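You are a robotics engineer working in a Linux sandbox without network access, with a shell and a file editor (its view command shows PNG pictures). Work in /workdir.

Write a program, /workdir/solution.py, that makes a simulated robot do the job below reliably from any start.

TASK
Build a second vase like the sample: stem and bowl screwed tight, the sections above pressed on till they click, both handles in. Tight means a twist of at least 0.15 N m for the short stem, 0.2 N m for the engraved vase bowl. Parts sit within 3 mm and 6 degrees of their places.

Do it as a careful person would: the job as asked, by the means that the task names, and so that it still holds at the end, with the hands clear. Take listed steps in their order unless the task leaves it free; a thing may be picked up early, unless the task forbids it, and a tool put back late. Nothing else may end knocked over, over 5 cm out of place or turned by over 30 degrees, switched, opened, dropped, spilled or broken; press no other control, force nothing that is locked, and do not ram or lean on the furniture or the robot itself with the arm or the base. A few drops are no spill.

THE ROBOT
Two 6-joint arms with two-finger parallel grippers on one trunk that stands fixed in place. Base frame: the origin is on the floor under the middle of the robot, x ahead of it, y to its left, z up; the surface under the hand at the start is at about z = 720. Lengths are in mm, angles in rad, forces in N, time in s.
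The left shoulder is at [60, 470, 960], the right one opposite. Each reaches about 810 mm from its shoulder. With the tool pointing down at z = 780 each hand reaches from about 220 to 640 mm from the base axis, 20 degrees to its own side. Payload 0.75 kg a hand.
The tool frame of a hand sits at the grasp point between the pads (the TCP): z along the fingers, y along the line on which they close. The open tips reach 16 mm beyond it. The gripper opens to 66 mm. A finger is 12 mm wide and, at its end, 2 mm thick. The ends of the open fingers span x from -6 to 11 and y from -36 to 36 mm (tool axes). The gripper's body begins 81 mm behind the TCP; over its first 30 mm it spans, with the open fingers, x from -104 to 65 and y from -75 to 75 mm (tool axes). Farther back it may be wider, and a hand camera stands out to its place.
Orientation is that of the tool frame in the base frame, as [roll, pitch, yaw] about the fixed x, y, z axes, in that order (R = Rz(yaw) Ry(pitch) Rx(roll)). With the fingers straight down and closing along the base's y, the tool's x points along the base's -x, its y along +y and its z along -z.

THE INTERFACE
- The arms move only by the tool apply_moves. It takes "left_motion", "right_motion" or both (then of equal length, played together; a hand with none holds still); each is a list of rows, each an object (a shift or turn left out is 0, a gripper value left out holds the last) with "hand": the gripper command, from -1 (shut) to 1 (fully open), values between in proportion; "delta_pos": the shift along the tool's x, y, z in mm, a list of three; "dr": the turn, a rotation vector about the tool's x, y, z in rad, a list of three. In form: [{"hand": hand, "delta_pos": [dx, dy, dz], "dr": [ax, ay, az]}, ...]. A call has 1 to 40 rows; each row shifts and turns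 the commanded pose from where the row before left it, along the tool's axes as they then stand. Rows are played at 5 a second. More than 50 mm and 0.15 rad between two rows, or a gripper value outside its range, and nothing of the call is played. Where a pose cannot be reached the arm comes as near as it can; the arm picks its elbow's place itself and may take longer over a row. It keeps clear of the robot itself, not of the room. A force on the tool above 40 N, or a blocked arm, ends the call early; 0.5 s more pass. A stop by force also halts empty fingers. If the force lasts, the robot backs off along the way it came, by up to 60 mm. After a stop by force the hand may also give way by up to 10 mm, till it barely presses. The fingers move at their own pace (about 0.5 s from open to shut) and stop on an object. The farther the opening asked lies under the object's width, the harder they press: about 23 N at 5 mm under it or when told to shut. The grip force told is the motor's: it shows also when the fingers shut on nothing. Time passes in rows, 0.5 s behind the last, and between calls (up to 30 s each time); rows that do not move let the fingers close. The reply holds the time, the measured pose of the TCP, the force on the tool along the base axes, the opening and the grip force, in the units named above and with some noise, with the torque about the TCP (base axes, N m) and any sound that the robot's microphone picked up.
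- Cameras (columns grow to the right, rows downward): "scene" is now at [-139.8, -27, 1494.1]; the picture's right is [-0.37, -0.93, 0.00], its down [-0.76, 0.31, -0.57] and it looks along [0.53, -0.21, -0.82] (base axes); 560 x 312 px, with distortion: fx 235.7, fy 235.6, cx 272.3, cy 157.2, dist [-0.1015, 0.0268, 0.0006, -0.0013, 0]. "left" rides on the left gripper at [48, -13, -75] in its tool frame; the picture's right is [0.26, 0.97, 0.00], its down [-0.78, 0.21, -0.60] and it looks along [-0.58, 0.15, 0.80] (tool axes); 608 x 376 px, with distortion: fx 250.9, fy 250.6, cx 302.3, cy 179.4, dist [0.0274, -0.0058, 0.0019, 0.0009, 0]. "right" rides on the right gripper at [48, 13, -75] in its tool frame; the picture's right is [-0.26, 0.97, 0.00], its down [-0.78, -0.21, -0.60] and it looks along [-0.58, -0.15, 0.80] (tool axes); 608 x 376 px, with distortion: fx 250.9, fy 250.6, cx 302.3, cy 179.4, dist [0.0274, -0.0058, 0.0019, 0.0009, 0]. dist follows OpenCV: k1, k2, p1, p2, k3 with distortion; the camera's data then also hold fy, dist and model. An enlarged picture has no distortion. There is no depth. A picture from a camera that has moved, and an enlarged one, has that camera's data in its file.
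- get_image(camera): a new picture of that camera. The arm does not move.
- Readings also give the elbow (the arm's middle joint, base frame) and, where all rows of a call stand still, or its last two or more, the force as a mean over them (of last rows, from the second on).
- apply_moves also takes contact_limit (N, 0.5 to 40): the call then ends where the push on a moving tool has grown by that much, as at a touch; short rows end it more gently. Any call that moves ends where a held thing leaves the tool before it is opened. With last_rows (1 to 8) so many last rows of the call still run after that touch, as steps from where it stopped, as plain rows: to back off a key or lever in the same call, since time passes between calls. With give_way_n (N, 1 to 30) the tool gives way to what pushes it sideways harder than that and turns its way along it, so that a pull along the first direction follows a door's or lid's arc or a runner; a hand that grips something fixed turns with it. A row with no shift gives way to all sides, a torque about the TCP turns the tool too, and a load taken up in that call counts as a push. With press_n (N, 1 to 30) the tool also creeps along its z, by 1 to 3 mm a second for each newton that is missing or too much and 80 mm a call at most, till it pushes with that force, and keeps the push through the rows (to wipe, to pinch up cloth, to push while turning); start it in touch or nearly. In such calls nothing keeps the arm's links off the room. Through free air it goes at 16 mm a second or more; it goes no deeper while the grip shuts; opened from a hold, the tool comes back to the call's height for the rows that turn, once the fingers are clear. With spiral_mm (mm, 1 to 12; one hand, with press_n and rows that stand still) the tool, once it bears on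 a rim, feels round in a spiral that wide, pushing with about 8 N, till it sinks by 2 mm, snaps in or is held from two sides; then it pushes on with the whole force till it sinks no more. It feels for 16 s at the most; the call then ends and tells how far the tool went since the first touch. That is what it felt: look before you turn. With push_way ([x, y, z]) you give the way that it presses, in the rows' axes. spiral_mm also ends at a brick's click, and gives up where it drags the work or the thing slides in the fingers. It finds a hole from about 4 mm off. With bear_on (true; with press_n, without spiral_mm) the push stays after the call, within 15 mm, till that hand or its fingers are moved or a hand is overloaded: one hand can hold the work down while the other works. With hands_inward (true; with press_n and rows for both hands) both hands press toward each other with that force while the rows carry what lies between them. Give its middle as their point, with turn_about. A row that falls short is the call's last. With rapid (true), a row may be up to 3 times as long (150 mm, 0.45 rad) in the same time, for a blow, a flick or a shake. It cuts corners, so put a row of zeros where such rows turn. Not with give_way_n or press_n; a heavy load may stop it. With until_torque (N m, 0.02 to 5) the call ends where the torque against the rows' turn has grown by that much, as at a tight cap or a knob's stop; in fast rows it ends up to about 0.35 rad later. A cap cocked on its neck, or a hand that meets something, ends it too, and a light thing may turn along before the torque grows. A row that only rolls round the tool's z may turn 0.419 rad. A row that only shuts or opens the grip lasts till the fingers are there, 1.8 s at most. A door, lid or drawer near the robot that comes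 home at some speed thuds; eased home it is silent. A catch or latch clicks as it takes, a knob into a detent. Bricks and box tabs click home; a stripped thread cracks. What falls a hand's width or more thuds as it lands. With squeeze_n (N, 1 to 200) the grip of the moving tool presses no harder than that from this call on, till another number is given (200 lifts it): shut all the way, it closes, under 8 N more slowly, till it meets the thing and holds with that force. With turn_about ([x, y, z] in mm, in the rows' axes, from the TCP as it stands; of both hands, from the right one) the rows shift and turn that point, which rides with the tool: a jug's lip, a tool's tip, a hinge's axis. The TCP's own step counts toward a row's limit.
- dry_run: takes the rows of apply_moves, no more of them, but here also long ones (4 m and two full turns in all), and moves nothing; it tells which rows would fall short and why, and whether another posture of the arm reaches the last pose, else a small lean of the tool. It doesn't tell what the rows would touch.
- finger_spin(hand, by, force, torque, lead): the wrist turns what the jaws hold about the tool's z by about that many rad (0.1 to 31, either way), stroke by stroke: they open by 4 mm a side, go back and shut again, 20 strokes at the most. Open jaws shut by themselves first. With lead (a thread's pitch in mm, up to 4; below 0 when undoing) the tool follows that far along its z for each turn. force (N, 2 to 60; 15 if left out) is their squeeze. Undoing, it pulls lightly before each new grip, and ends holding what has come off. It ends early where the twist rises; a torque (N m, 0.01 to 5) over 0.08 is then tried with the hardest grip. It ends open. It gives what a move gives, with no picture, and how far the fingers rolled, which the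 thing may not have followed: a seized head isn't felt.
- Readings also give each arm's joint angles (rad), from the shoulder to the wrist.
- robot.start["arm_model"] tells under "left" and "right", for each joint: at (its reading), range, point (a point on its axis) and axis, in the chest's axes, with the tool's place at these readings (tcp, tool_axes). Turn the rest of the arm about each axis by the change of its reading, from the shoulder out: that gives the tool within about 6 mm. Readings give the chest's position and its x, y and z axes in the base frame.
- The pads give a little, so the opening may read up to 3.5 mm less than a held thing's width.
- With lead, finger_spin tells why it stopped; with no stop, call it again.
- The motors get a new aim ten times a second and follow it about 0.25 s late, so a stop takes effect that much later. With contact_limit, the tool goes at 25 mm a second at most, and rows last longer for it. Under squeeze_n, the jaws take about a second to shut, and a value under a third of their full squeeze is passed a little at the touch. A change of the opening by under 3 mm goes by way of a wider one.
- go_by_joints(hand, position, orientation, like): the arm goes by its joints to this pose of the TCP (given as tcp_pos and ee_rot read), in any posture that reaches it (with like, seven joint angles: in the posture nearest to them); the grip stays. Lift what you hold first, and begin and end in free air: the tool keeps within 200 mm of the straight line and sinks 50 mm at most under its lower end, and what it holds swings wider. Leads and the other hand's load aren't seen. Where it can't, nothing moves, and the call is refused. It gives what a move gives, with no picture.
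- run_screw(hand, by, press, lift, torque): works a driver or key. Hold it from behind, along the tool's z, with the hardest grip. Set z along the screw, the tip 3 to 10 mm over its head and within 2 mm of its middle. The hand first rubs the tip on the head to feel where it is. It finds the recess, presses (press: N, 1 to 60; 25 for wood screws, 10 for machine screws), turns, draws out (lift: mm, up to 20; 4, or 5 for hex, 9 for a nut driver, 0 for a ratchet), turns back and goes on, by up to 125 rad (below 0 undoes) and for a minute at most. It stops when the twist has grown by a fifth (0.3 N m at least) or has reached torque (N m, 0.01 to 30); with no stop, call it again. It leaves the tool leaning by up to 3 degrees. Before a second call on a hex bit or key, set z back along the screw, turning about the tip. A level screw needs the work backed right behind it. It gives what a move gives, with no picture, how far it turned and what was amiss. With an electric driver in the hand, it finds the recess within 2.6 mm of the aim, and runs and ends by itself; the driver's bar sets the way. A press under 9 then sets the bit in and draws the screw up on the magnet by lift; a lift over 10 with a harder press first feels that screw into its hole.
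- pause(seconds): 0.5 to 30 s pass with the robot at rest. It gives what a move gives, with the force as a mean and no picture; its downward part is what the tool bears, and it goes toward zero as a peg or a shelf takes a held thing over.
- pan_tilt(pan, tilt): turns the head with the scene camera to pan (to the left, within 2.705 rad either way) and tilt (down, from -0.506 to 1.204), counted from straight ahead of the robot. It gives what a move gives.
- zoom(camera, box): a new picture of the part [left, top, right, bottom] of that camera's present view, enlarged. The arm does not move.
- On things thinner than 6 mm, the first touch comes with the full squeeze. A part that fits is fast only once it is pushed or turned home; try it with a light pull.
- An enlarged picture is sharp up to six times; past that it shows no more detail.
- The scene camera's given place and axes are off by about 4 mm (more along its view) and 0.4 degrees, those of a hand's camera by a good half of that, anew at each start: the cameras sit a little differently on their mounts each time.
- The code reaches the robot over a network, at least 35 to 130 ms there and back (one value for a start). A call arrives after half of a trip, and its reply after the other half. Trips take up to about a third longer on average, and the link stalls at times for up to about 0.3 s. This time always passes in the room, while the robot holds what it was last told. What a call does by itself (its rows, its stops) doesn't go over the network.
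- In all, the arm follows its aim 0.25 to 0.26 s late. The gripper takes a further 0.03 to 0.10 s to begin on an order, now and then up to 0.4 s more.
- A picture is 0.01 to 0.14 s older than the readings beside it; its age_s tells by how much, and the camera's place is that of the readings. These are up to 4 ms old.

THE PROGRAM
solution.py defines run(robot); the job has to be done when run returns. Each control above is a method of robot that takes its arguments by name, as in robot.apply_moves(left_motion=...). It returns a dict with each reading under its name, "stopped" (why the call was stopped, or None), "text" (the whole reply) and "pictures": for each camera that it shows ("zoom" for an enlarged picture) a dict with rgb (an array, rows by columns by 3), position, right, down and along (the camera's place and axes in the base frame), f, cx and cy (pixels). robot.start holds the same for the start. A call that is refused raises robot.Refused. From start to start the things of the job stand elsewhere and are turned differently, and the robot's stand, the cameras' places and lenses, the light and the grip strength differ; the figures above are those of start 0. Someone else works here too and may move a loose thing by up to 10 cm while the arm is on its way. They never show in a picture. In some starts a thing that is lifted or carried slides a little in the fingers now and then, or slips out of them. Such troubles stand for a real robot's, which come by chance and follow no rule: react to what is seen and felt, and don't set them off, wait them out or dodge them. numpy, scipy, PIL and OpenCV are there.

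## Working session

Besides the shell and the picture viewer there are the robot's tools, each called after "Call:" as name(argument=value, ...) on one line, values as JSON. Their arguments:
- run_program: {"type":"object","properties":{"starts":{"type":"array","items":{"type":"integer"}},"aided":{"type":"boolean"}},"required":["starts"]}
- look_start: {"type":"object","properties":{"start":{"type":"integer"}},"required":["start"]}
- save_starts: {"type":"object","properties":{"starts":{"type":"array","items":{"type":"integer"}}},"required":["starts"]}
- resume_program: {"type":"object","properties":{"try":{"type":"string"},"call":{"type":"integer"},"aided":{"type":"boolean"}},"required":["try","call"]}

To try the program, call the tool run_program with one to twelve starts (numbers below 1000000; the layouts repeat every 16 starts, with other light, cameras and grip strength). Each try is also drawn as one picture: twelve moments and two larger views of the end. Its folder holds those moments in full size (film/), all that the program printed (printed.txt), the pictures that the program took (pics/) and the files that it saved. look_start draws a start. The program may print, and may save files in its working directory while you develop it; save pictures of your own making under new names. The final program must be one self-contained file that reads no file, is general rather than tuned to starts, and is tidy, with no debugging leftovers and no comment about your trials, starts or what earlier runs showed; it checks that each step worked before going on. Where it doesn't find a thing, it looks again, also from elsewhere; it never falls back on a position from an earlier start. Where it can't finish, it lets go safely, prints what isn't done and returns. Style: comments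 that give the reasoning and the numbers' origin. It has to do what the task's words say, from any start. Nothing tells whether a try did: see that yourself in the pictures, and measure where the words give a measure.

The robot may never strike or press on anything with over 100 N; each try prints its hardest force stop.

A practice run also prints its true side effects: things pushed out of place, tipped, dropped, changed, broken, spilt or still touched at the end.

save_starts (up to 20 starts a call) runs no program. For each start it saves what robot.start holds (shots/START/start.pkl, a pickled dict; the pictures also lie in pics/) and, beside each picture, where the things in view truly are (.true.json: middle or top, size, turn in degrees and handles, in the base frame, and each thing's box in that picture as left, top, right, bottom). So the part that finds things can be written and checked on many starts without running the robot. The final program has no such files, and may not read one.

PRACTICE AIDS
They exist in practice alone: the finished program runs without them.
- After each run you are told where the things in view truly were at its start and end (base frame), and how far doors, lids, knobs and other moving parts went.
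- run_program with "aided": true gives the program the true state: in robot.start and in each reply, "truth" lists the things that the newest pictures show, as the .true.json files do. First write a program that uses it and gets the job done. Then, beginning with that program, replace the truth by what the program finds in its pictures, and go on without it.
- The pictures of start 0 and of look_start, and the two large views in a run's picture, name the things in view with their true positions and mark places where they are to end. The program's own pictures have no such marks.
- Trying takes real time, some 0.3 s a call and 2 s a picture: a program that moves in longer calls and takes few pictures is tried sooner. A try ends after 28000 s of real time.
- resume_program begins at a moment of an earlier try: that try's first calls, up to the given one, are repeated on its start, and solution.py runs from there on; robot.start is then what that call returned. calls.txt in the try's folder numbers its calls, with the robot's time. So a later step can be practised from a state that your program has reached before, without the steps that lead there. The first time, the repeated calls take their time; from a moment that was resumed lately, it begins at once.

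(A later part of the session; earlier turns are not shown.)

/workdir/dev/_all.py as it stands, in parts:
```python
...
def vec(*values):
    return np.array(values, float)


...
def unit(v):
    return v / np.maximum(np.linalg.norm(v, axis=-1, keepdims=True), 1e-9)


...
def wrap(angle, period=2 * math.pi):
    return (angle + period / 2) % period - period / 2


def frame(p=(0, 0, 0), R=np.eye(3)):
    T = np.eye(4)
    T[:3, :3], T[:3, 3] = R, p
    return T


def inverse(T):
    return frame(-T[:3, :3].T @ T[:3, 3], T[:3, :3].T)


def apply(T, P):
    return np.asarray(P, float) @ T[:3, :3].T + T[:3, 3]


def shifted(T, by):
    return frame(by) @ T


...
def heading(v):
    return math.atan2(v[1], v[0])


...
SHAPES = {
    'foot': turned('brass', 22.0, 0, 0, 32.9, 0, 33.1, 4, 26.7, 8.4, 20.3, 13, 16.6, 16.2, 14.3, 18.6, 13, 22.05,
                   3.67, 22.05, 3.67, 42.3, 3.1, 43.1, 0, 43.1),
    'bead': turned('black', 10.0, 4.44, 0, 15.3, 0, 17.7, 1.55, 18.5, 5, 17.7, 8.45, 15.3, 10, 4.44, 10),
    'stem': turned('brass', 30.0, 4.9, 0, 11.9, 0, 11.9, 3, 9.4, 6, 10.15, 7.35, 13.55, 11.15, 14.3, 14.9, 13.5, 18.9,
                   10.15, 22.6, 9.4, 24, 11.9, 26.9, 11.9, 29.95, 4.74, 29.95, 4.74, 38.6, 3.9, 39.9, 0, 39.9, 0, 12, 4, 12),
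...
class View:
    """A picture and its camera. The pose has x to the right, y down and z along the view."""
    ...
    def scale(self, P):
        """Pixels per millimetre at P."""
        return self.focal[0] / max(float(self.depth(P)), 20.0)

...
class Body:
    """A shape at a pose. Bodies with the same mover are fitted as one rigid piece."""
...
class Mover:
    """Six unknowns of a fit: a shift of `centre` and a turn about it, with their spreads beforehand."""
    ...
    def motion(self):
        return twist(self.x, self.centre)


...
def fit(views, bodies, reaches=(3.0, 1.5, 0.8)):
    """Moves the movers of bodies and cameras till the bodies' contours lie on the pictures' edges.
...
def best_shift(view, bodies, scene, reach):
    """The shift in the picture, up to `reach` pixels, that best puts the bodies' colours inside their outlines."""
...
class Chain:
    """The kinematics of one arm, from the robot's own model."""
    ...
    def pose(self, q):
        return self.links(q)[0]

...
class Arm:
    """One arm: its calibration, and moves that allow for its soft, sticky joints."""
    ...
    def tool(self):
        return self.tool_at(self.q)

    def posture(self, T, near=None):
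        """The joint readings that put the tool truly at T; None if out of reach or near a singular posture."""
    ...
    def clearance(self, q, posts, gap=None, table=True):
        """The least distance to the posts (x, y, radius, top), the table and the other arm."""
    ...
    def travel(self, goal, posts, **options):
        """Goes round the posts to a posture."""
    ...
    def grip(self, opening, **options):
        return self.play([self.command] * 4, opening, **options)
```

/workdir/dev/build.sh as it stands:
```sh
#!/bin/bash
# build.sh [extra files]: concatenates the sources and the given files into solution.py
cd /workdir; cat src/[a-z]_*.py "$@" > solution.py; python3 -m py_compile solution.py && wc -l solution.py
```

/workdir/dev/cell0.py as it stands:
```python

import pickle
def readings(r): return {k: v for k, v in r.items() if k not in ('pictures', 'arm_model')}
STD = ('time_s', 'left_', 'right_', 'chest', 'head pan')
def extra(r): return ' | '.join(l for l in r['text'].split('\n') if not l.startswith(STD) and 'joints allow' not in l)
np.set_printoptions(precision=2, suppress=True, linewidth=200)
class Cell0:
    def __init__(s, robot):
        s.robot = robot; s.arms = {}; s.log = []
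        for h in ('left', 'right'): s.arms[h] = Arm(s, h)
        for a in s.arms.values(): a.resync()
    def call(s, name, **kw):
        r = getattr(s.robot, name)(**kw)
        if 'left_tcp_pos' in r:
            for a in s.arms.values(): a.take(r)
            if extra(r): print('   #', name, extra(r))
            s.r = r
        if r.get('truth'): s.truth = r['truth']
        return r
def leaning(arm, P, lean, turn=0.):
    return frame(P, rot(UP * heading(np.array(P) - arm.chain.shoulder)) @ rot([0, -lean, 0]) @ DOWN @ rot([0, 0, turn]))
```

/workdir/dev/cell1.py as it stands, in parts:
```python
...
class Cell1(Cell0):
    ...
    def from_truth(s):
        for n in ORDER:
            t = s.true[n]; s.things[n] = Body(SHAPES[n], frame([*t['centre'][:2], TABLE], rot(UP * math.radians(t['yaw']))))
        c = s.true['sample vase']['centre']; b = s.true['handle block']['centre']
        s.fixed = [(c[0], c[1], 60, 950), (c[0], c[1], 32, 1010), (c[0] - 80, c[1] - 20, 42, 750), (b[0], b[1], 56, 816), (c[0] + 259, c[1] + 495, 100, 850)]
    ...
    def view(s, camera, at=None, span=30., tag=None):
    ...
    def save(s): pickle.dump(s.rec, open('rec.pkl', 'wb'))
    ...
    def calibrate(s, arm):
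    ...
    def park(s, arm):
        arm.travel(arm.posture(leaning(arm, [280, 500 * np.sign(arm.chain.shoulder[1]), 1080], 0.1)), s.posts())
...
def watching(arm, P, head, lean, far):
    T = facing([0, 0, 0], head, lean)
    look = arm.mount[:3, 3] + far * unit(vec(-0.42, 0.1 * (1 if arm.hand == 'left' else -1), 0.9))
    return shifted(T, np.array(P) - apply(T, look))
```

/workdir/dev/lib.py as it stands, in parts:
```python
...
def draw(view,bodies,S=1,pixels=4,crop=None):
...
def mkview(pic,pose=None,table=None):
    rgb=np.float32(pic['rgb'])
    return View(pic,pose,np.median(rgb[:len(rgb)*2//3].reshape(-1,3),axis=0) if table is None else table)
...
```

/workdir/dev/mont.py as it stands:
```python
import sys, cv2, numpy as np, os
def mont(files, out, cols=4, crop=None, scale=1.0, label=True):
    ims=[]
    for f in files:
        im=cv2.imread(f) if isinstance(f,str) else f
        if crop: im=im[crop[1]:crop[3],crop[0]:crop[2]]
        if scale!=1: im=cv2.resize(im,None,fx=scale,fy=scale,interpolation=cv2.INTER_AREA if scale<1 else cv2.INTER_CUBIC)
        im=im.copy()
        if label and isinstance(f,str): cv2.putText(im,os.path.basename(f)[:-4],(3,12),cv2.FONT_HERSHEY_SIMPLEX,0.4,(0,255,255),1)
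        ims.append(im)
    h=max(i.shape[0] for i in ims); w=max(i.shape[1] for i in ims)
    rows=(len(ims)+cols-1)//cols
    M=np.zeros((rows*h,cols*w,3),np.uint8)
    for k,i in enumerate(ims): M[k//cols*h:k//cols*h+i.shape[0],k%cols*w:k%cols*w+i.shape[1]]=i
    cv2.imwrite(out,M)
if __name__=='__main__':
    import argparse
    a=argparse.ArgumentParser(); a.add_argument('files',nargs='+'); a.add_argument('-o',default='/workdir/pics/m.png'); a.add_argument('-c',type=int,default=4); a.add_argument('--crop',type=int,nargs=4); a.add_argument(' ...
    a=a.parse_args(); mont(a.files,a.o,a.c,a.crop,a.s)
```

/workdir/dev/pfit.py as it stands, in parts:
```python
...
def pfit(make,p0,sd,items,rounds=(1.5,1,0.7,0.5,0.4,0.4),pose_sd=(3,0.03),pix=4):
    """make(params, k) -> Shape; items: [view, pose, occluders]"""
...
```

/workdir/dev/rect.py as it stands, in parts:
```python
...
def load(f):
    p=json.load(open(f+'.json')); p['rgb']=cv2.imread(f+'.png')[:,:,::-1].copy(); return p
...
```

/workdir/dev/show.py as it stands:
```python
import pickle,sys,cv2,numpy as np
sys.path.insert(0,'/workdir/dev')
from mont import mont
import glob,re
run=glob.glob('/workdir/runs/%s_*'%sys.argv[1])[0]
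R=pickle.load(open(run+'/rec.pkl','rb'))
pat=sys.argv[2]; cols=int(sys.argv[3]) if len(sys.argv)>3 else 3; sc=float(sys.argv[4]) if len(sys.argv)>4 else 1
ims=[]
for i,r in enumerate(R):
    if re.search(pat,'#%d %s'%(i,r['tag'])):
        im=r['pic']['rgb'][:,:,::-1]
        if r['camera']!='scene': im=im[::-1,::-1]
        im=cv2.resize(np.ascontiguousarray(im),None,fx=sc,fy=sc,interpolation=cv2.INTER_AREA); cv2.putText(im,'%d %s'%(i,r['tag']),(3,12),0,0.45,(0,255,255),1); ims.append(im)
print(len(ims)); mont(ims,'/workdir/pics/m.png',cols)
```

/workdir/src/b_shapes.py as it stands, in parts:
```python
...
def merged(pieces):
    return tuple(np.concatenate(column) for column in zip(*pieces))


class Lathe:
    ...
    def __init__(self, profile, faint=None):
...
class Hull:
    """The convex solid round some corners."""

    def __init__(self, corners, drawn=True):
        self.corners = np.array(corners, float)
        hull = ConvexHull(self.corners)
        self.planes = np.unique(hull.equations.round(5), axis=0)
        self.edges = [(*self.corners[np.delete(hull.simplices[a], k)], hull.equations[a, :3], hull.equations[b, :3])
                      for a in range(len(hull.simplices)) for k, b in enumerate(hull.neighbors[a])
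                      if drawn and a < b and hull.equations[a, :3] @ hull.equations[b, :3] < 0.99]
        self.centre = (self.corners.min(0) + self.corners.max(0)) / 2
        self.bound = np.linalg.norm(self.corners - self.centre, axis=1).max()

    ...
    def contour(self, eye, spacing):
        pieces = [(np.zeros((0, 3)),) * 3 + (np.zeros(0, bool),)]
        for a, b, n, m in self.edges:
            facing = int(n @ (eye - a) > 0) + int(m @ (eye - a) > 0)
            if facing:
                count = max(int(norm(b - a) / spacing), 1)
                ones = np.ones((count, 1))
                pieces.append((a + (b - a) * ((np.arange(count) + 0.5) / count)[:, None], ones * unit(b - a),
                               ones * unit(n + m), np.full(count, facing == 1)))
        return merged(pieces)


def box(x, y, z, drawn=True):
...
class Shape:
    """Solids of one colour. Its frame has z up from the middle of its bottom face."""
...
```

View /workdir/pics/m.png

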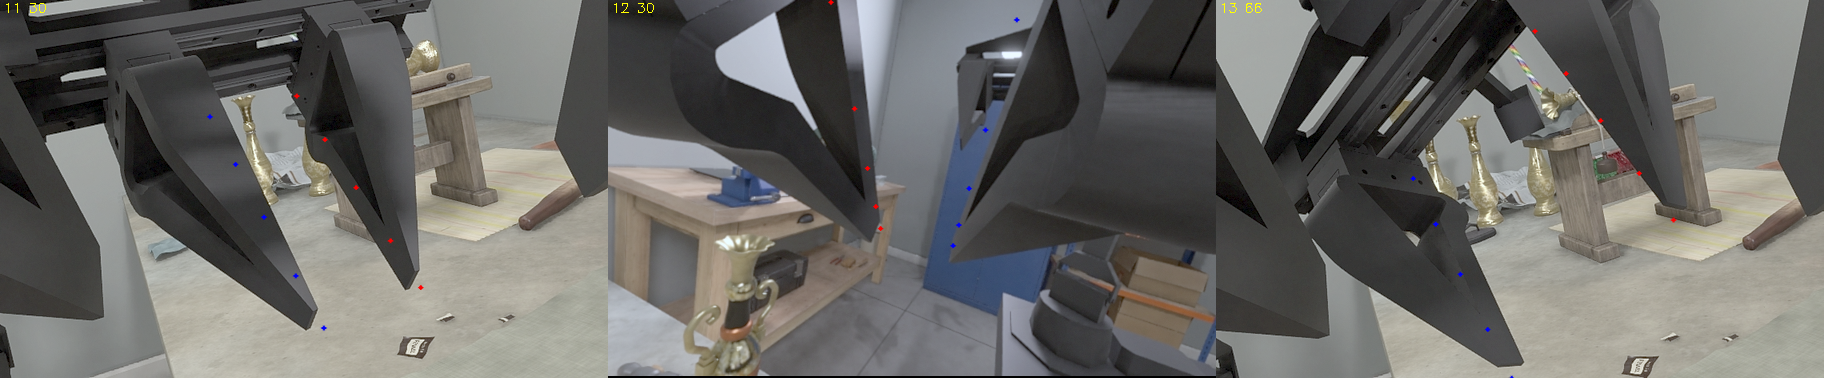

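```bash
cd /workdir; head -5 runs/013_start12/calls.txt; tail -2 runs/013_start12/calls.txt; cat > dev/ckpt.py <<'EOF'

import pickle, io, base64, zlib
def _registry(robot):
    reg = {'robot': robot}
    reg.update({'class ' + k: v for k, v in globals().items() if isinstance(v, type) and v.__module__ == Arm.__module__})
    reg.update({'shape ' + k: v for k, v in SHAPES.items()})
    reg.update({'const ' + k: v for k, v in globals().items() if isinstance(v, Shape)})
    return reg
def checkpoint(cell, name):
    ids = {id(v): k for k, v in _registry(cell.robot).items()}
    keep = {k: cell.__dict__.pop(k) for k in ('rec', 'r') if k in cell.__dict__}
    class P(pickle.Pickler):
        def persistent_id(s, o):
            if isinstance(o, np.ndarray) and o.size > 100000: return 'blank %s' % ' '.join(map(str, o.shape))
            return ids.get(id(o))
    f = io.BytesIO(); P(f).dump(cell); cell.__dict__.update(keep)
    open('ck_%s.txt' % name, 'w').write('STATE = %r\n' % base64.b64encode(zlib.compress(f.getvalue())).decode())
    print('checkpoint', name, 'call', cell.ncalls)
def restore(robot):
    reg = _registry(robot)
    class U(pickle.Unpickler):
        def persistent_load(s, k): return np.zeros([int(x) for x in k.split()[1:]], np.float32) if k.startswith('blank') else reg[k]
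    cell = U(io.BytesIO(zlib.decompress(base64.b64decode(STATE)))).load(); cell.rec = []
    return cell
EOF
python3 - <<'EOF'
s=open('/workdir/dev/cell0.py').read()
s=s.replace("s.robot = robot; s.arms = {}; s.log = []","s.robot = robot; s.arms = {}; s.log = []; s.ncalls = 0").replace("        r = getattr(s.robot, name)(**kw)\n","        s.ncalls += 1\n        r = getattr(s.robot, name)(**kw)\n")
open('/workdir/dev/cell0.py','w').write(s)
EOF
cat > dev/cell2.py <<'EOF'

class Cell2(Cell1):
    def watch(s, arm, P, across=None, keep=125., fars=(200, 230, 260, 300), slopes=(0.15, 0.3, 0.45, 0.6), extra=()):
        """Puts the arm's camera where it sees P from the side."""
        posts = s.posts() + [(P[0], P[1], keep, 2000)] + list(extra); natural = heading(P - arm.chain.shoulder); C = []
        for dh in (0, -0.2, 0.2, -0.4, 0.4):
            for slope in slopes:
                for far in fars:
                    T = watching(arm, P, natural + dh, math.pi / 2 - slope - 0.44, far); q = arm.posture(T)
                    if q is None or q[2] > 2.5 or arm.clearance(q, posts) < 15: continue
                    cost = far / 100 + 2 * slope + 0.5 * abs(dh) + (0 if across is None else 2 * abs(wrap(natural + dh - across, math.pi)))
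                    C.append((cost, dh, slope, far, q))
        for cost, dh, slope, far, q in sorted(C, key=lambda c: c[0])[:5]:
            if arm.travel(q, s.posts()): print('watch', dh, slope, far); return True
        print('no watch'); return False
EOF
cat > dev/x4.py <<'EOF'

def run(robot):
    c = Cell2(robot); a = c.arms['left']; b = c.arms['right']
    try:
        c.from_truth(); c.park(b)
        c.calibrate(a); c.park(a); c.calibrate(b); c.park(b)
        checkpoint(c, 'cal')
        P = vec(300, 60, 850)
        def go(arm, T):
            q = arm.posture(T)
            if q is None or not arm.travel(q, c.posts()): print('cannot', arm.hand, q); return False
            return True
        for a, b in ((a, b), (b, a)):
            c.park(b); go(a, leaning(a, P, 0, 0)); c.watch(b, P, keep=105, fars=(200, 230), slopes=(0.5, 0.6, 0.7))
            for turn, gap in ((0, 66), (0.8, 30), (1.6, 30), (2.4, 12), (-0.8, 0), (-1.6, 40), (-2.4, 40))[:7 if a.hand == 'left' else 3]:
                if go(a, leaning(a, P, 0, turn)):
                    a.grip(gap); c.view(b.hand, apply(a.tool, [0, 0, -15]), 45, tag='finger ' + a.hand)
                    c.view(a.hand, tag='own ' + a.hand)
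            a.grip(66); c.park(b); c.park(a)
    finally:
        c.save()
EOF
dev/build.sh dev/ckpt.py dev/cell0.py dev/cell1.py dev/cell2.py dev/x4.py
```

```text
1 0.8 s go_by_joints
2 1.6 s go_by_joints
3 10.2 s apply_moves
4 12.0 s apply_moves
5 14.9 s apply_moves
249 671.9 s apply_moves
250 674.6 s apply_moves
1052 solution.py
```

Call:
run_program(starts=[12], aided=true)

```text
start 12: the program ran to its end; ended at 186 s after 83 calls; force stops 0; side effects: none; picture: runs/014_start12/film.png
truly, at the start (base frame, mm): vase foot middle [374.0, 132.0, 741.0], turned 11.0 degrees; black foot bead middle [288.0, 150.0, 725.0], turned 17.0 degrees; scroll handle middle [358.0, -103.0, 773.0], turned -107.0 degrees; scroll handle middle [304.0, -86.0, 773.0], turned -107.0 degrees; short stem middle [445.0, 243.0, 740.0], turned 109.0 degrees; engraved vase bowl middle [510.0, 185.0, 748.0], turned 2.0 degrees; copper band middle [306.0, 284.0, 731.0], turned -141.0 degrees; lugged shoulder middle [460.0, 442.0, 745.0], turned -176.0 degrees; copper collar middle [536.0, 301.0, 730.0], turned -131.0 degrees; black neck middle [325.0, 466.0, 741.0], turned -164.0 degrees; round knop middle [436.0, 354.0, 734.0], turned 30.0 degrees; fluted mouth middle [309.0, 371.0, 743.0], turned -94.0 degrees; handle block middle [333.0, -88.0, 732.0], turned -17.0 degrees; sample vase middle [505.0, -115.0, 864.0], turned -90.0 degrees; sample sign middle [425.0, -135.0, 733.0], turned -90.0 degrees; spanner middle [620.0, 300.0, 725.0], turned -85.0 degrees
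truly, at the end (base frame, mm): vase foot middle [374.0, 132.0, 741.0], turned 11.0 degrees; black foot bead middle [288.0, 150.0, 725.0], turned 17.0 degrees; scroll handle middle [358.0, -103.0, 773.0], turned -107.0 degrees; scroll handle middle [304.0, -86.0, 773.0], turned -107.0 degrees; short stem middle [445.0, 243.0, 740.0], turned 109.0 degrees; engraved vase bowl middle [510.0, 185.0, 748.0], turned 2.0 degrees; copper band middle [306.0, 284.0, 731.0], turned -141.0 degrees; lugged shoulder middle [460.0, 442.0, 745.0], turned -176.0 degrees; copper collar middle [536.0, 301.0, 730.0], turned -131.0 degrees; black neck middle [325.0, 466.0, 741.0], turned -164.0 degrees; round knop middle [436.0, 354.0, 734.0], turned 30.0 degrees; fluted mouth middle [309.0, 371.0, 743.0], turned -94.0 degrees
sight left 0.79 442 0.72 [ 3.4  1.5 -3.9] [-0.7  0.5 -0.7]
sight left 0.87 439 0.77 [-3.4 -1.8  2.9] [-0.2 -0.1  0.2]
sight left 0.88 499 0.67 [-0.3 -2.1 -1.3] [ 0.5 -0.   0.1]
sight left 0.80 361 0.77 [ 0.2 -2.6 -0.5] [ 0.3 -0.3  0.3]
sight left 0.80 421 0.74 [1.5 1.6 0.5] [-0.2  0.3 -0.3]
sight left 0.80 358 0.77 [-1.5  0.1 -0.9] [ 0.  -0.3 -0.2]
cal left [-0.7 -0.1 -0.8  1.3  1.4 -2.1] [-2.1  0.3 -5.7] [-2.9  0.8  2.8]
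sight right 0.62 231 0.78 [-5.2  4.1  2.7] [ 0.7 -0.9 -1.5]
sight right 0.75 499 0.80 [ 1.2 -2.3 -3.1] [ 0.5 -0.1  0.1]
sight right 0.73 397 0.80 [ 1.3 -2.2 -0.6] [0.1 0.2 0.2]
sight right 0.72 413 0.85 [-0.9  0.5 -0.7] [-0.1 -0.2 -0.1]
sight right 0.73 433 0.83 [-0.4 -0.8 -1.8] [ 0.1 -0.1  0.1]
cal right [ 0.5  0.4 -0.2 -0.9 -1.   2.1] [ 0.8 -0.9  0.8] [-0.2  1.5 -2.2]
checkpoint cal call 30
no watch
no watch
```

```bash
cd /workdir; sed -n 29,31p runs/014_start12/calls.txt; python3 - <<'EOF'
s=open('/workdir/dev/x4.py').read()
s=s.replace("c = Cell2(robot); a","c = restore(robot); a").replace("""        c.from_truth(); c.park(b)
        c.calibrate(a); c.park(a); c.calibrate(b); c.park(b)
        checkpoint(c, 'cal')
""","").replace("keep=105, fars=(200, 230), slopes=(0.5, 0.6, 0.7)","keep=115, fars=(240, 270, 300, 340), slopes=(0.4, 0.5, 0.6)")
open('/workdir/dev/x4.py','w').write(s)
EOF
dev/build.sh dev/ckpt.py runs/014_start12/ck_cal.txt dev/cell0.py dev/cell1.py dev/cell2.py dev/x4.py
```

```text
29 88.1 s apply_moves
30 90.5 s apply_moves
31 92.1 s apply_moves
1050 solution.py
```

Call:
resume_program(try="014_start12", call=30, aided=true)

```text
start 12: the program ran to its end; ended at 217 s after 57 calls; force stops 0; side effects: none; picture: runs/015_start12/film.png
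truly, at the start (base frame, mm): vase foot middle [374.0, 132.0, 741.0], turned 11.0 degrees; black foot bead middle [288.0, 150.0, 725.0], turned 17.0 degrees; scroll handle middle [358.0, -103.0, 773.0], turned -107.0 degrees; scroll handle middle [304.0, -86.0, 773.0], turned -107.0 degrees; short stem middle [445.0, 243.0, 740.0], turned 109.0 degrees; engraved vase bowl middle [510.0, 185.0, 748.0], turned 2.0 degrees; copper band middle [306.0, 284.0, 731.0], turned -141.0 degrees; lugged shoulder middle [460.0, 442.0, 745.0], turned -176.0 degrees; copper collar middle [536.0, 301.0, 730.0], turned -131.0 degrees; black neck middle [325.0, 466.0, 741.0], turned -164.0 degrees; round knop middle [436.0, 354.0, 734.0], turned 30.0 degrees; fluted mouth middle [309.0, 371.0, 743.0], turned -94.0 degrees; handle block middle [333.0, -88.0, 732.0], turned -17.0 degrees; sample vase middle [505.0, -115.0, 864.0], turned -90.0 degrees; sample sign middle [425.0, -135.0, 733.0], turned -90.0 degrees; spanner middle [620.0, 300.0, 725.0], turned -85.0 degrees
truly, at the end (base frame, mm): vase foot middle [374.0, 132.0, 741.0], turned 11.0 degrees; black foot bead middle [288.0, 150.0, 725.0], turned 17.0 degrees; scroll handle middle [358.0, -103.0, 773.0], turned -107.0 degrees; scroll handle middle [304.0, -86.0, 773.0], turned -107.0 degrees; short stem middle [445.0, 243.0, 740.0], turned 109.0 degrees; engraved vase bowl middle [510.0, 185.0, 748.0], turned 2.0 degrees; copper band middle [306.0, 284.0, 731.0], turned -141.0 degrees; lugged shoulder middle [460.0, 442.0, 745.0], turned -176.0 degrees; copper collar middle [536.0, 301.0, 730.0], turned -131.0 degrees; black neck middle [325.0, 466.0, 741.0], turned -164.0 degrees; round knop middle [436.0,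 354.0, 734.0], turned 30.0 degrees; fluted mouth middle [309.0, 371.0, 743.0], turned -94.0 degrees
watch -0.2 0.4 270
watch -0.4 0.4 270
```

```bash
cd /workdir; python3 dev/show.py 015 'finger|own' 4 0.75
```

```text
20
```

View /workdir/pics/m.png

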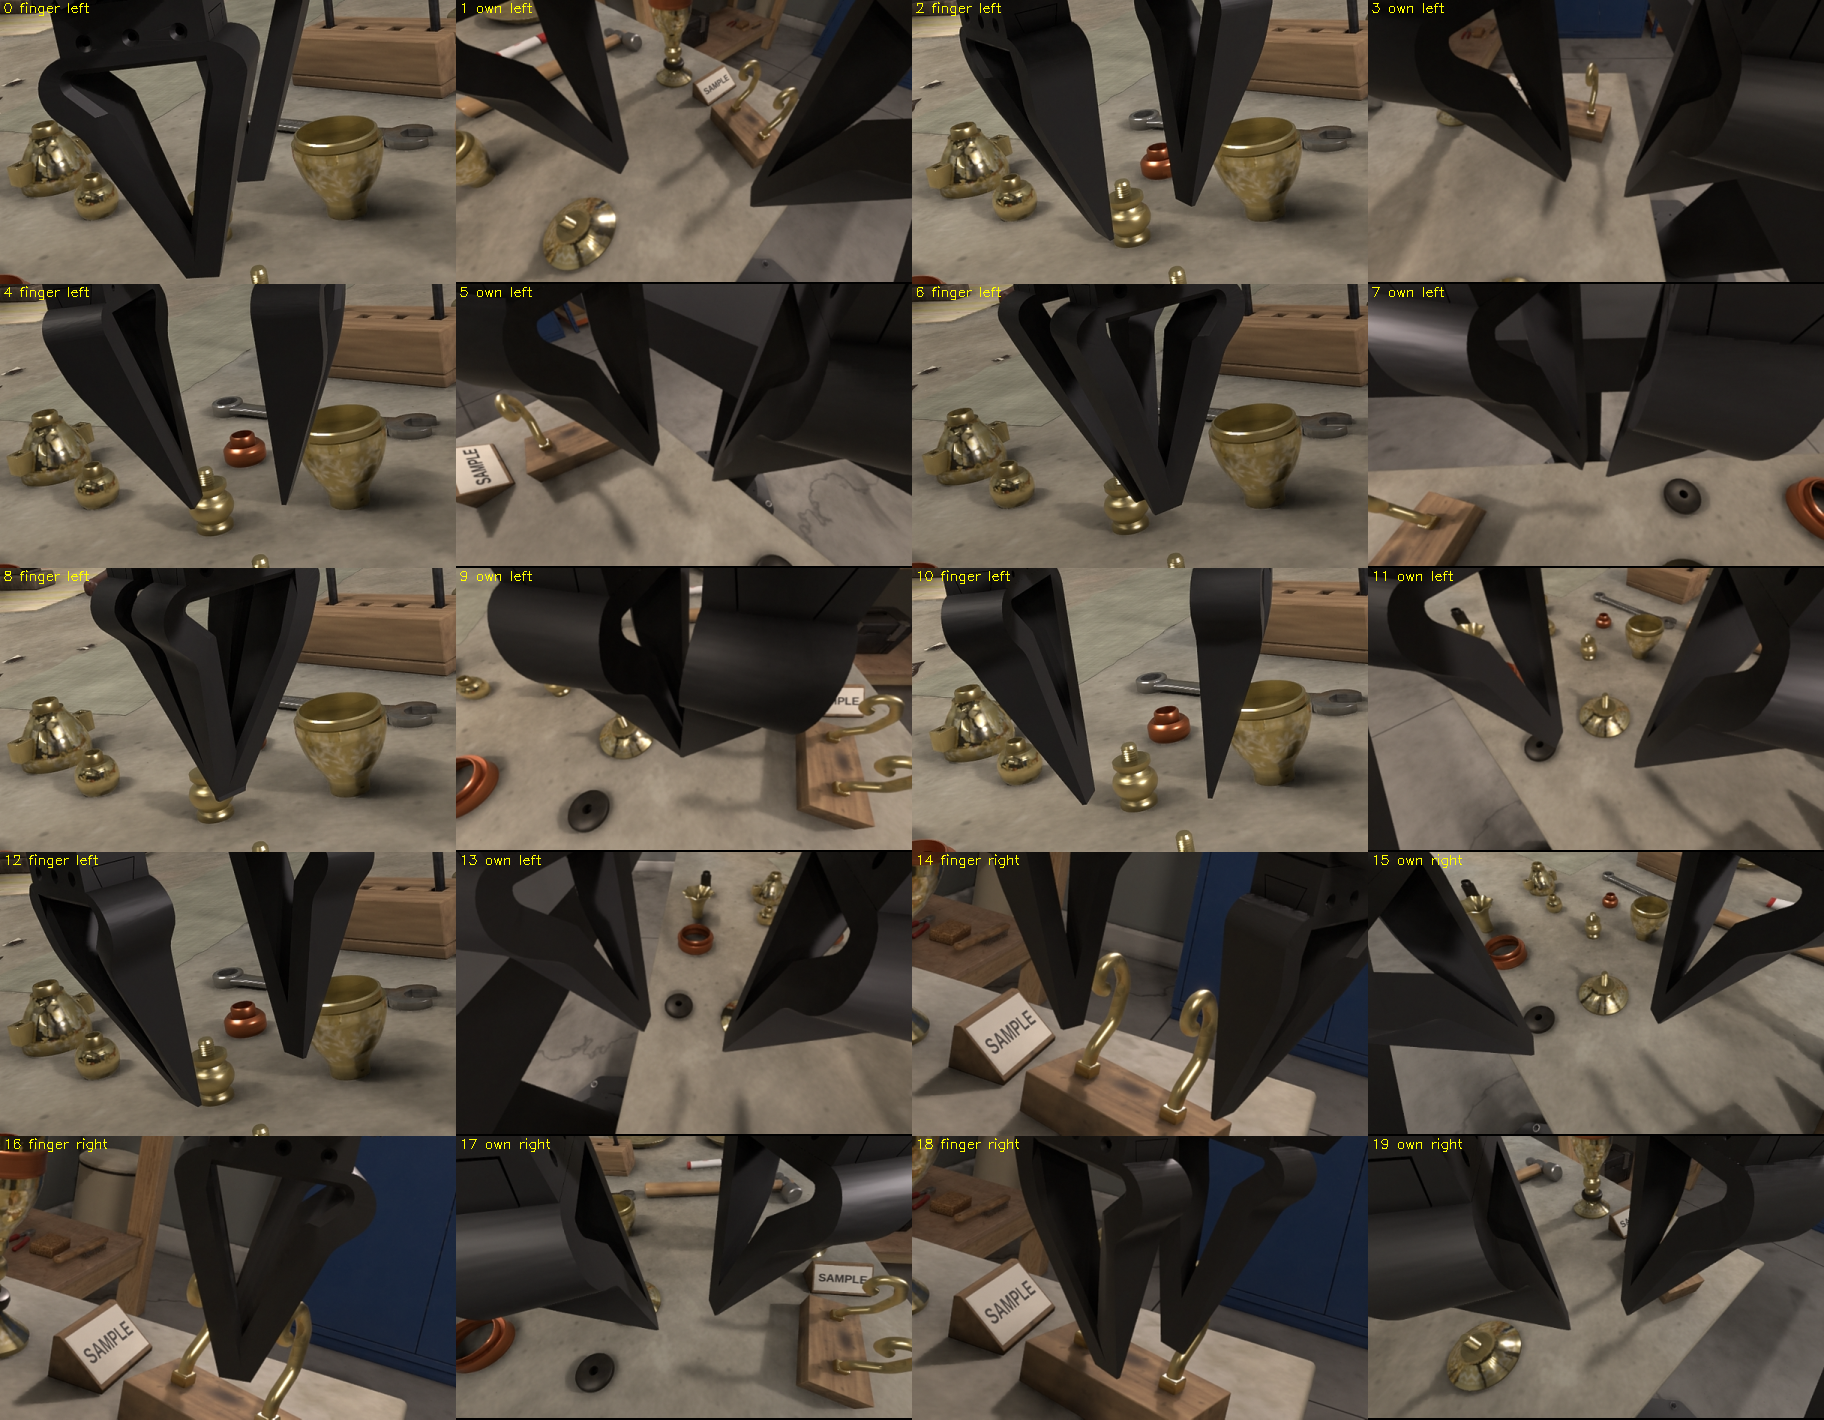

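```bash
cd /workdir; python3 - <<'EOF'
s=open('src/b_shapes.py').read()
s=s.replace('''    def __init__(self, corners, drawn=True):
        self.corners = np.array(corners, float)
''','''    def __init__(self, corners, drawn=True, above=-1e3):
        self.corners, self.above = np.array(corners, float), above      # only edges above that z are drawn
''')
s=s.replace('''                               ones * unit(n + m), np.full(count, facing == 1)))
        return merged(pieces)
''','''                               ones * unit(n + m), np.full(count, facing == 1)))
        points = merged(pieces)
        return tuple(a[points[0][:, 2] > self.above] for a in points)
''')
open('src/b_shapes.py','w').write(s)
EOF
cd dev; cat > t14.py <<'EOF'
from pfit import *
R=pickle.load(open('/workdir/runs/015_start12/rec.pkl','rb'))
def fing(p,gap):
    x0,x1,yi,t,xa,xb,yib,ya,yb=p; S=[]
    for s in (1,-1):
        g=gap/2
        S.append(Hull([(x,s*(g+y),z) for x,y,z in [(x0,yi,16),(x1,yi,16),(x0,yi+t,16),(x1,yi+t,16),(xa,yib,-30),(xb,yib,-30),(xa,ya,-30),(xb,yb,-30)]],True,-22))
        S.append(Hull([(x,s*(g+y),z) for x,y,z in [(xa,yib,-30),(xb,yib,-30),(xa,ya,-30),(xb,yb,-30),(-18,3,-60),(-18,26,-60),(46,3,-50),(46,26,-50),(46,3,-38),(46,24,-38)]],False))
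    return Shape('black',S,20,20)
items=[];gaps=[]
for r in R:
    h=r['tag'].split()[1]; v=View(r['pic'],r['pose'],r['table'])
    items.append([v,r['tools'][h],[]]); gaps.append(r['gaps'][h])
def make(p,k): return fing(p,gaps[k])
p=[-5,5,0,2,-13,28,2,18,18]
for k,it in enumerate(items):
    v,T,_=it; sh=make(p,k); b=Body(sh,T)
    s,sc=best_shift(v,[b],[b],7*v.scale(T[:3,3])); it[1]=shifted(T,v.pose[:3,:2]@s/v.scale(T[:3,3]))
p=pfit(make,p,[1.5,1.5,0.7,1,4,4,2,4,4],items,(4,3,3,2,2,1.5,1,1,0.7,0.5,0.5),pose_sd=(3,0.01),pix=5)
for r,(v,T,o) in zip(R,items): print(r['tag'],(inverse(r['tools'][r['tag'].split()[1]])@T)[:3,3],r['gaps'][r['tag'].split()[1]])
Z=[cv2.resize(draw(v,[Body(make(p,k),T)],1,6)[::-1,::-1],None,fx=0.75,fy=0.75,interpolation=cv2.INTER_AREA) for k,(v,T,occ) in enumerate(items)][:16]; mont(Z,'/workdir/pics/m.png',4)
EOF
time python3 t14.py
```

```text
found [0.77, 0.38, 1.0, 0.95, 0.98, 0.42, 0.83, 0.3, 0.31, 0.99, 0.35, 0.99, 0.96, 0.95, 0.4, 0.97, 0.37, 0.8, 0.38]
p  [ -2.58   7.21  -0.08   1.64 -19.96  16.59   4.81  21.98  22.36]
sd [0.57 0.57 0.06 0.04 0.58 0.58 0.06 0.1  0.09]
finger left [ 1.36 -2.14 -4.37] 66.2
own left [2.05 0.99 2.57] 66.2
finger left [ 3.35  0.13 -2.45] 30.0
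own left [ 1.24  0.35 -1.94] 30.0
finger left [ 4.51 -2.22 -1.94] 30.0
own left [ 4.13 -0.72 -2.85] 30.0
finger left [ 0.19 -1.52 -2.82] 11.9
own left [-3.13 -5.4   0.72] 11.9
finger left [ 4.67  3.83 -6.75] 0.1
own left [0. 0. 0.] 0.1
finger left [-0.08  0.97 -3.16] 39.9
own left [ 2.79  0.93 12.54] 39.9
finger left [-0.72 -0.37 -2.45] 39.9
own left [ 1.45  0.34 -2.36] 39.9
finger right [ 3.48  1.71 -4.57] 66.1
own right [1.94 0.69 3.07] 66.1
finger right [ 2.04  2.78 -5.24] 29.7
own right [ 4.57  2.72 -4.86] 29.7
finger right [ 3.07 -2.11 -4.63] 29.7
own right [ 4.69  2.72 -2.94] 29.7
real	0m21.126s
user	0m21.992s
sys	0m0.378s
```

View /workdir/pics/m.png

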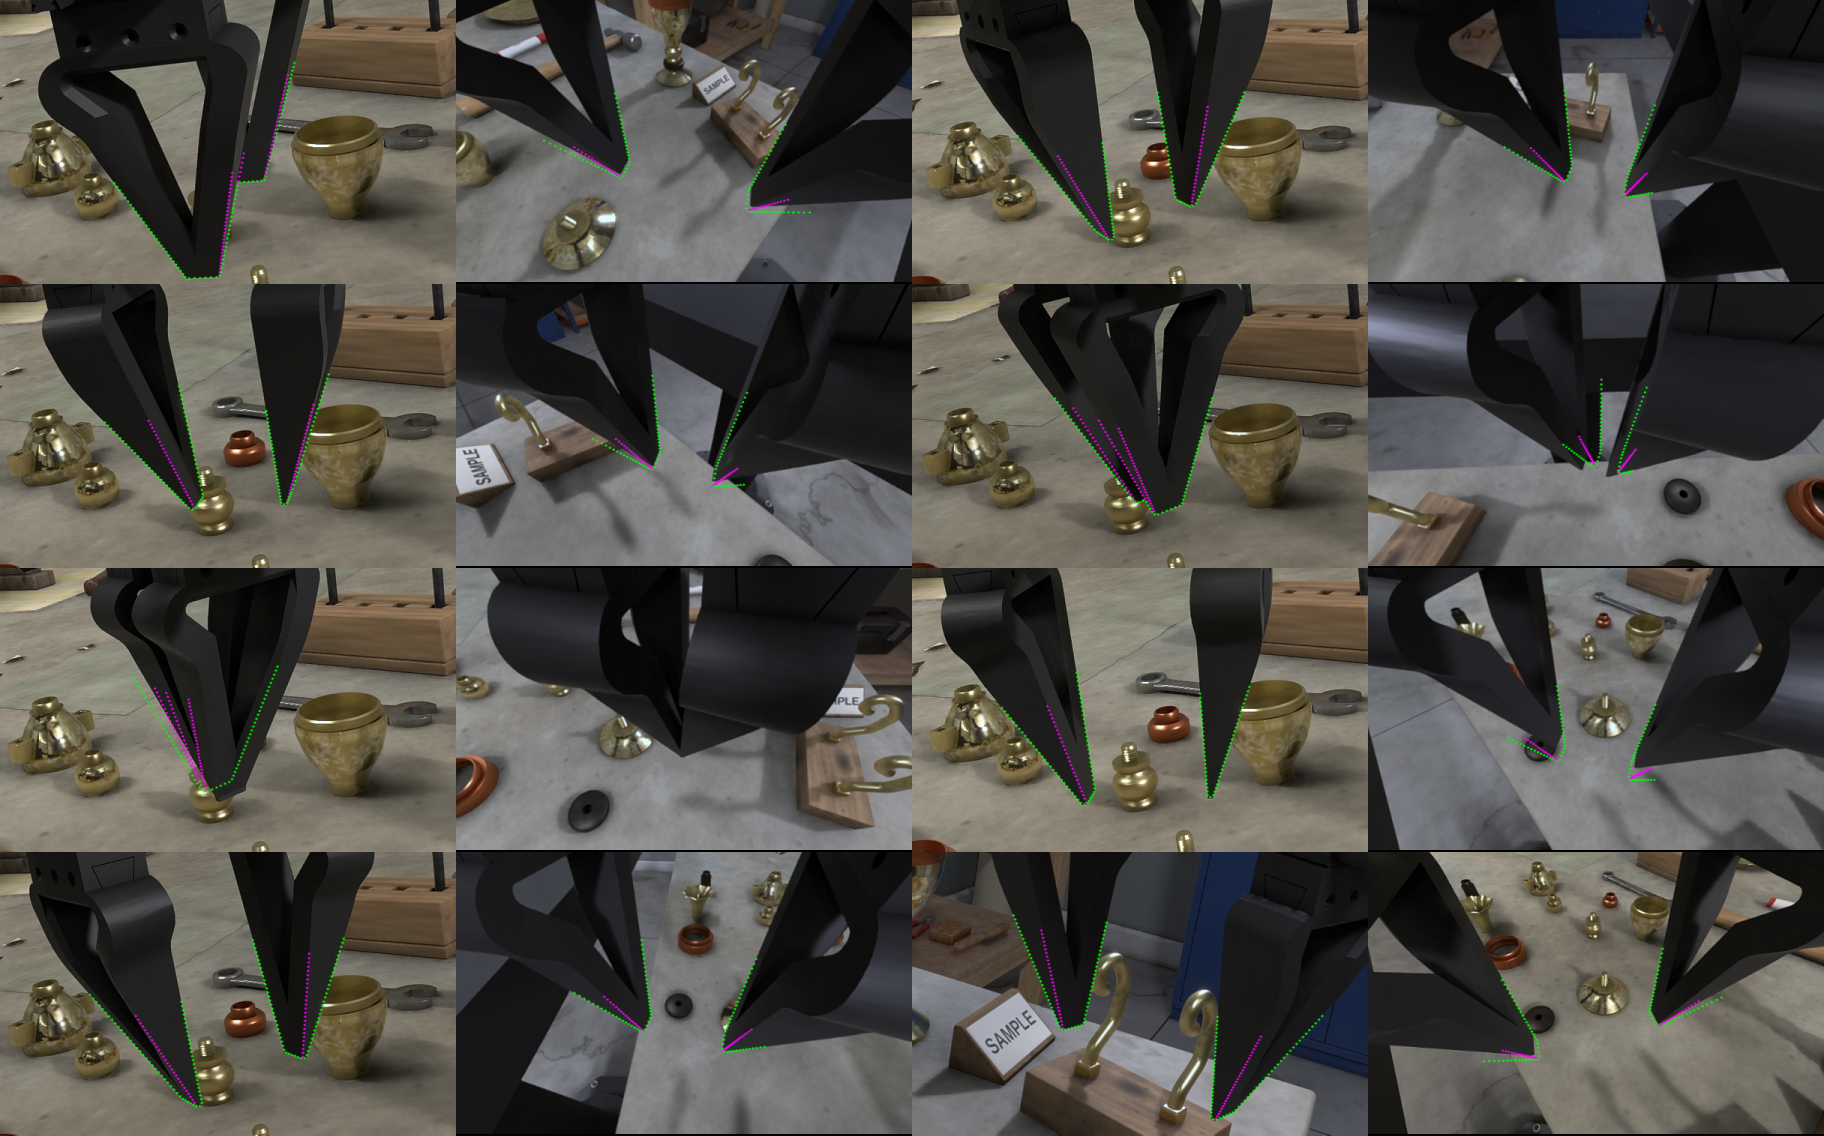

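```bash
cd /workdir/dev; python3 - <<'EOF'
s=open('t14.py').read()
s=s.replace("p=[-5,5,0,2,-13,28,2,18,18]","p=[-0.6,9.2,0,1.7,-18,18.6,4.8,22,22]")
s=s.replace("(-18,3,-60),(-18,26,-60),(46,3,-50),(46,26,-50),(46,3,-38),(46,24,-38)","(-20,7,-60),(-20,28,-60),(30,7,-52),(30,28,-52),(28,6,-40),(28,25,-40)")
s=s.replace("    items.append([v,r['tools'][h],[]]); gaps.append(r['gaps'][h])","    items.append([v,r['tools'][h]@frame([0,0,-2.5]),[]]); gaps.append(r['gaps'][h])")
s=s.replace("""    s,sc=best_shift(v,[b],[b],7*v.scale(T[:3,3])); it[1]""","""    if R[k]['tag'].startswith('own'): continue
    s,sc=best_shift(v,[b],[b],4*v.scale(T[:3,3])); it[1]""")
s=s.replace("(4,3,3,2,2,1.5,1,1,0.7,0.5,0.5)","(3,2,2,1.5,1,1,0.7,0.5,0.5)")
open('t14.py','w').write(s)
EOF
python3 t14.py; python3 - <<'EOF'
import sys; sys.path.insert(0,'/workdir/dev')
from lib import *
st=pickle.load(open('/workdir/shots/0/start.pkl','rb'))
for h in ('left','right'):
    c=Chain(st,h); print(apply(inverse(c.tool),c.points[5]), c.axes[5]@c.tool[:3,:3], c.range.T)
EOF
```

```text
found [0.78, 0.95, 1.0, 0.95, 0.98, 0.9, 0.9, 0.92, 0.68, 0.69, 0.99, 0.71, 0.99, 0.95, 0.98, 0.82, 1.0, 0.96, 0.81, 0.8]
p  [ -0.68   9.24  -0.14   1.57 -17.7   18.2    4.65  22.01  22.43]
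sd [0.56 0.56 0.05 0.04 0.57 0.57 0.05 0.09 0.08]
finger left [-1.06 -3.53 -5.08] 66.2
own left [-0.64  0.4  -1.87] 66.2
finger left [-0.21 -0.64 -3.3 ] 30.0
own left [-0.48  0.3  -2.33] 30.0
finger left [ 0.96 -1.65 -2.73] 30.0
own left [-0.63  0.4  -1.95] 30.0
finger left [-2.14 -0.7  -3.19] 11.9
own left [-0.36  0.3  -2.5 ] 11.9
finger left [ 3.39 -6.1  -7.85] 0.1
own left [-0.34  0.68 -3.66] 0.1
finger left [-0.38  0.47 -4.02] 39.9
own left [-0.32  0.35 -2.57] 39.9
finger left [-0.98  0.63 -3.39] 39.9
own left [-0.35  0.27 -2.59] 39.9
finger right [ 0.66  2.33 -5.09] 66.1
own right [-0.48  1.32 -2.51] 66.1
finger right [ 2.09  0.74 -4.89] 29.7
own right [ 0.09  1.55 -3.81] 29.7
finger right [ 1.76 -1.34 -5.09] 29.7
own right [  2.57   3.29 -10.62] 29.7
[ -0.03   0.04 -95.02] [-0.  0. -1.] [[-3.05 -1.82  0.03 -3.05 -1.83 -3.05]
 [ 3.05  1.22  3.11  3.05  2.2   3.05]]
[  0.05   0.04 -95.02] [ 0. -0.  1.] [[-3.05 -1.82  0.03 -3.05 -1.83 -3.05]
 [ 3.05  1.22  3.11  3.05  2.2   3.05]]
```

View /workdir/pics/m.png

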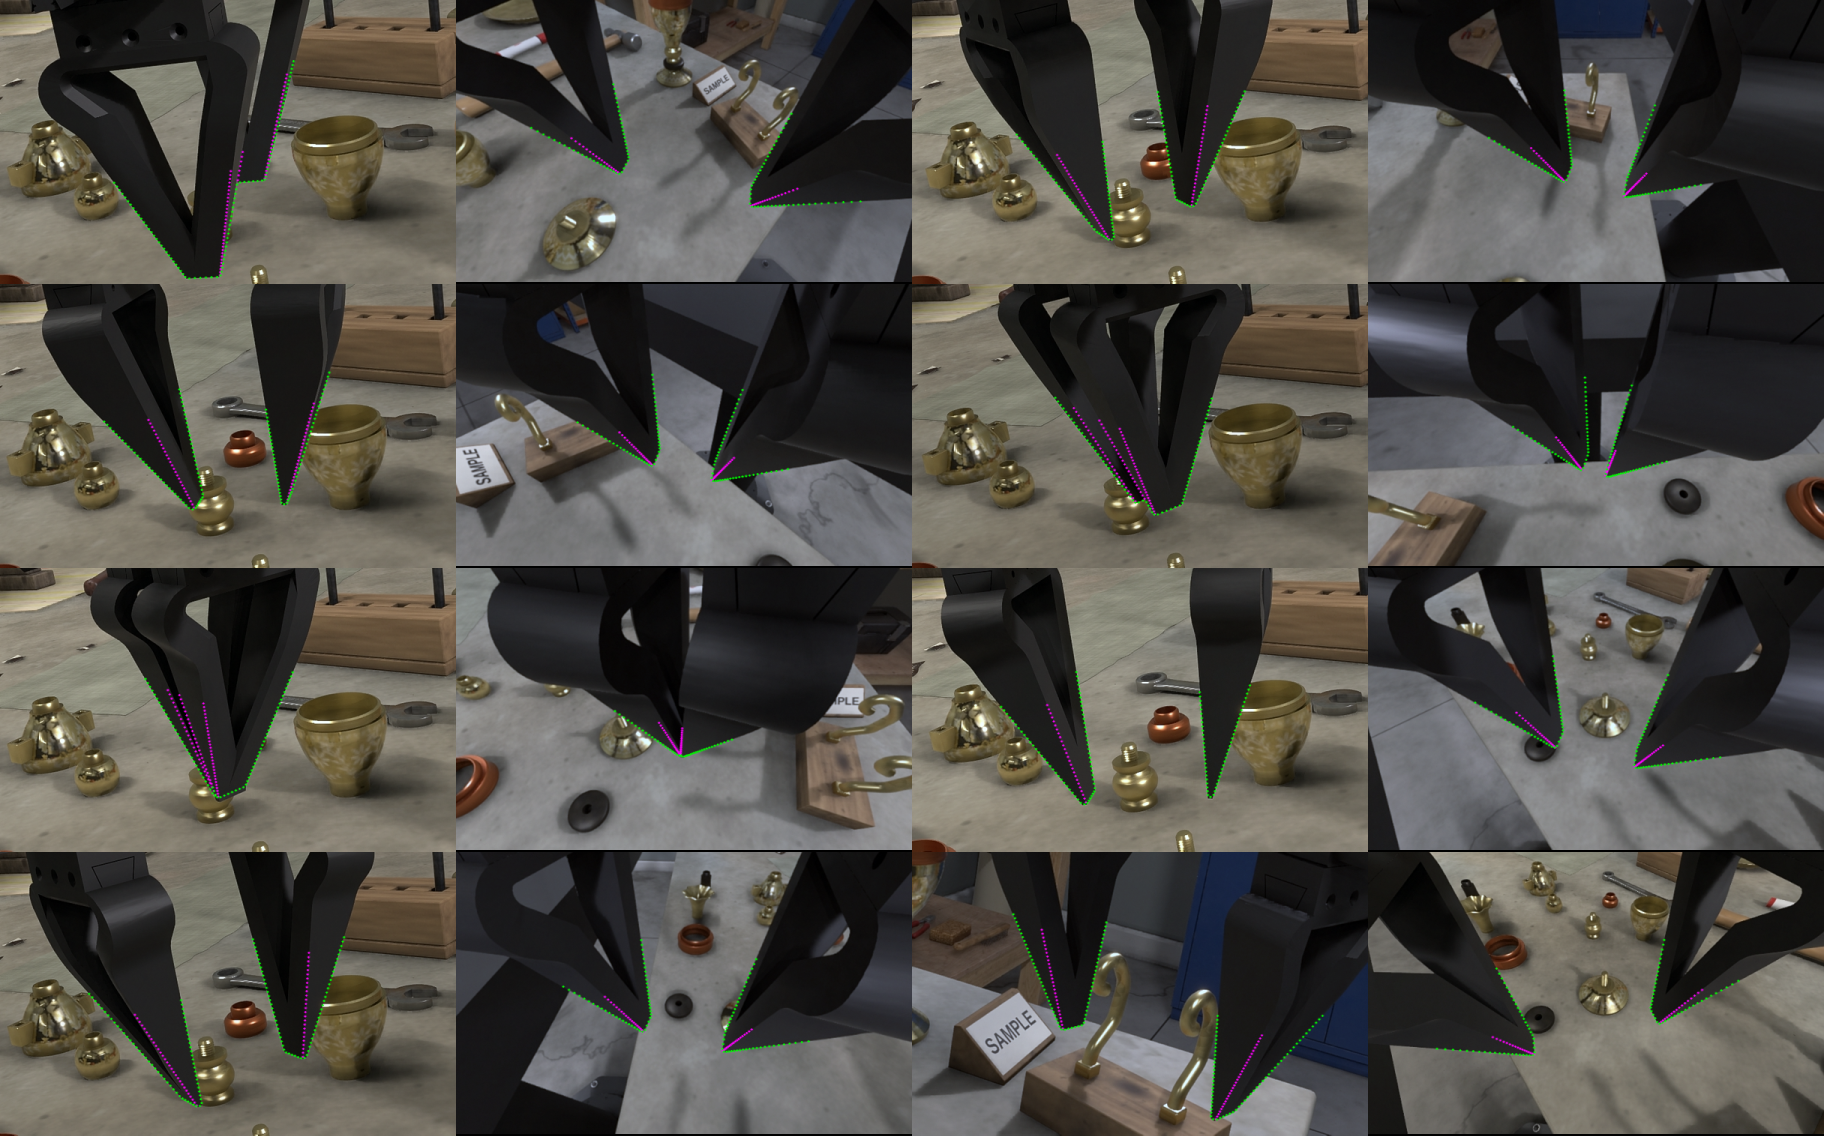

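```bash
cd /workdir/dev; cat > t15.py <<'EOF'
from pfit import *
def fing(gap):
    x0,x1,yi,t,xa,xb,yib,ya,yb=-0.7,9.2,-0.1,1.6,-17.7,18.2,4.65,22.2,22.2; S=[]
    for s in (1,-1):
        g=gap/2
        S.append(Hull([(x,s*(g+y),z) for x,y,z in [(x0,yi,16),(x1,yi,16),(x0,yi+t,16),(x1,yi+t,16),(xa,yib,-30),(xb,yib,-30),(xa,ya,-30),(xb,yb,-30)]],True,-22))
    return Shape('black',S,20,20)
Z=[];D=[]
for n in range(16):
    st=pickle.load(open('/workdir/shots/%d/start.pkl'%n,'rb'))
    for h in ('left','right'):
        T=frame(st[h+'_tcp_pos'],Rotation.from_euler('xyz',st[h+'_ee_rot']).as_matrix())
        v=mkview(st['pictures'][h]); sh=fing(st[h+'_finger_gap']); T1=T@frame([0,0,-3])
        m=Mover(v.eye,2.5,0.004); q=fit([(v,None)],[Body(sh,T1,m)],(4,3,2,1.5,1,0.7))
        d=(inverse(T)@m.motion@T1)[:3,3]; D.append(d); print(n,h,q,d,np.sqrt(np.diag(m.cov))[:3])
D=np.array(D); print(np.median(D[::2],0),np.median(D[1::2],0),D.mean(0),D.std(0))
EOF
python3 t15.py | tail -14
```

```text
9 right [(130, 0.9384615384615385)] [ 4.09  1.36 -2.91] [0.12 0.25 0.16]
10 left [(124, 0.8225806451612904)] [ 3.1  -2.28 -2.22] [0.13 0.27 0.17]
10 right [(118, 0.8220338983050848)] [ 0.37 -1.71  1.14] [0.13 0.26 0.17]
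11 left [(114, 0.7982456140350878)] [-3.25  1.33  4.41] [0.14 0.28 0.19]
11 right [(124, 0.8951612903225806)] [1.52 2.33 0.44] [0.13 0.26 0.17]
12 left [(126, 0.873015873015873)] [ 2.5  -0.66 -4.3 ] [0.13 0.26 0.16]
12 right [(118, 0.923728813559322)] [-0.33  0.28  0.05] [0.14 0.26 0.17]
13 left [(118, 0.923728813559322)] [-2.18 -0.27  0.96] [0.14 0.27 0.17]
13 right [(124, 0.782258064516129)] [-0.93  0.17 -2.34] [0.14 0.29 0.19]
14 left [(118, 0.940677966101695)] [-1.45 -1.18  1.  ] [0.14 0.27 0.17]
14 right [(118, 0.8983050847457628)] [-0.71 -0.89  1.04] [0.14 0.26 0.17]
15 left [(118, 0.847457627118644)] [-2.36 -1.77 -0.58] [0.14 0.27 0.17]
15 right [(124, 0.6532258064516129)] [-3.61  1.28 -4.  ] [0.15 0.31 0.19]
[-1.36 -1.39 -0.22] [-0.52 -0.04 -0.31] [-0.58 -0.58 -0.39] [2.23 1.49 2.43]
```

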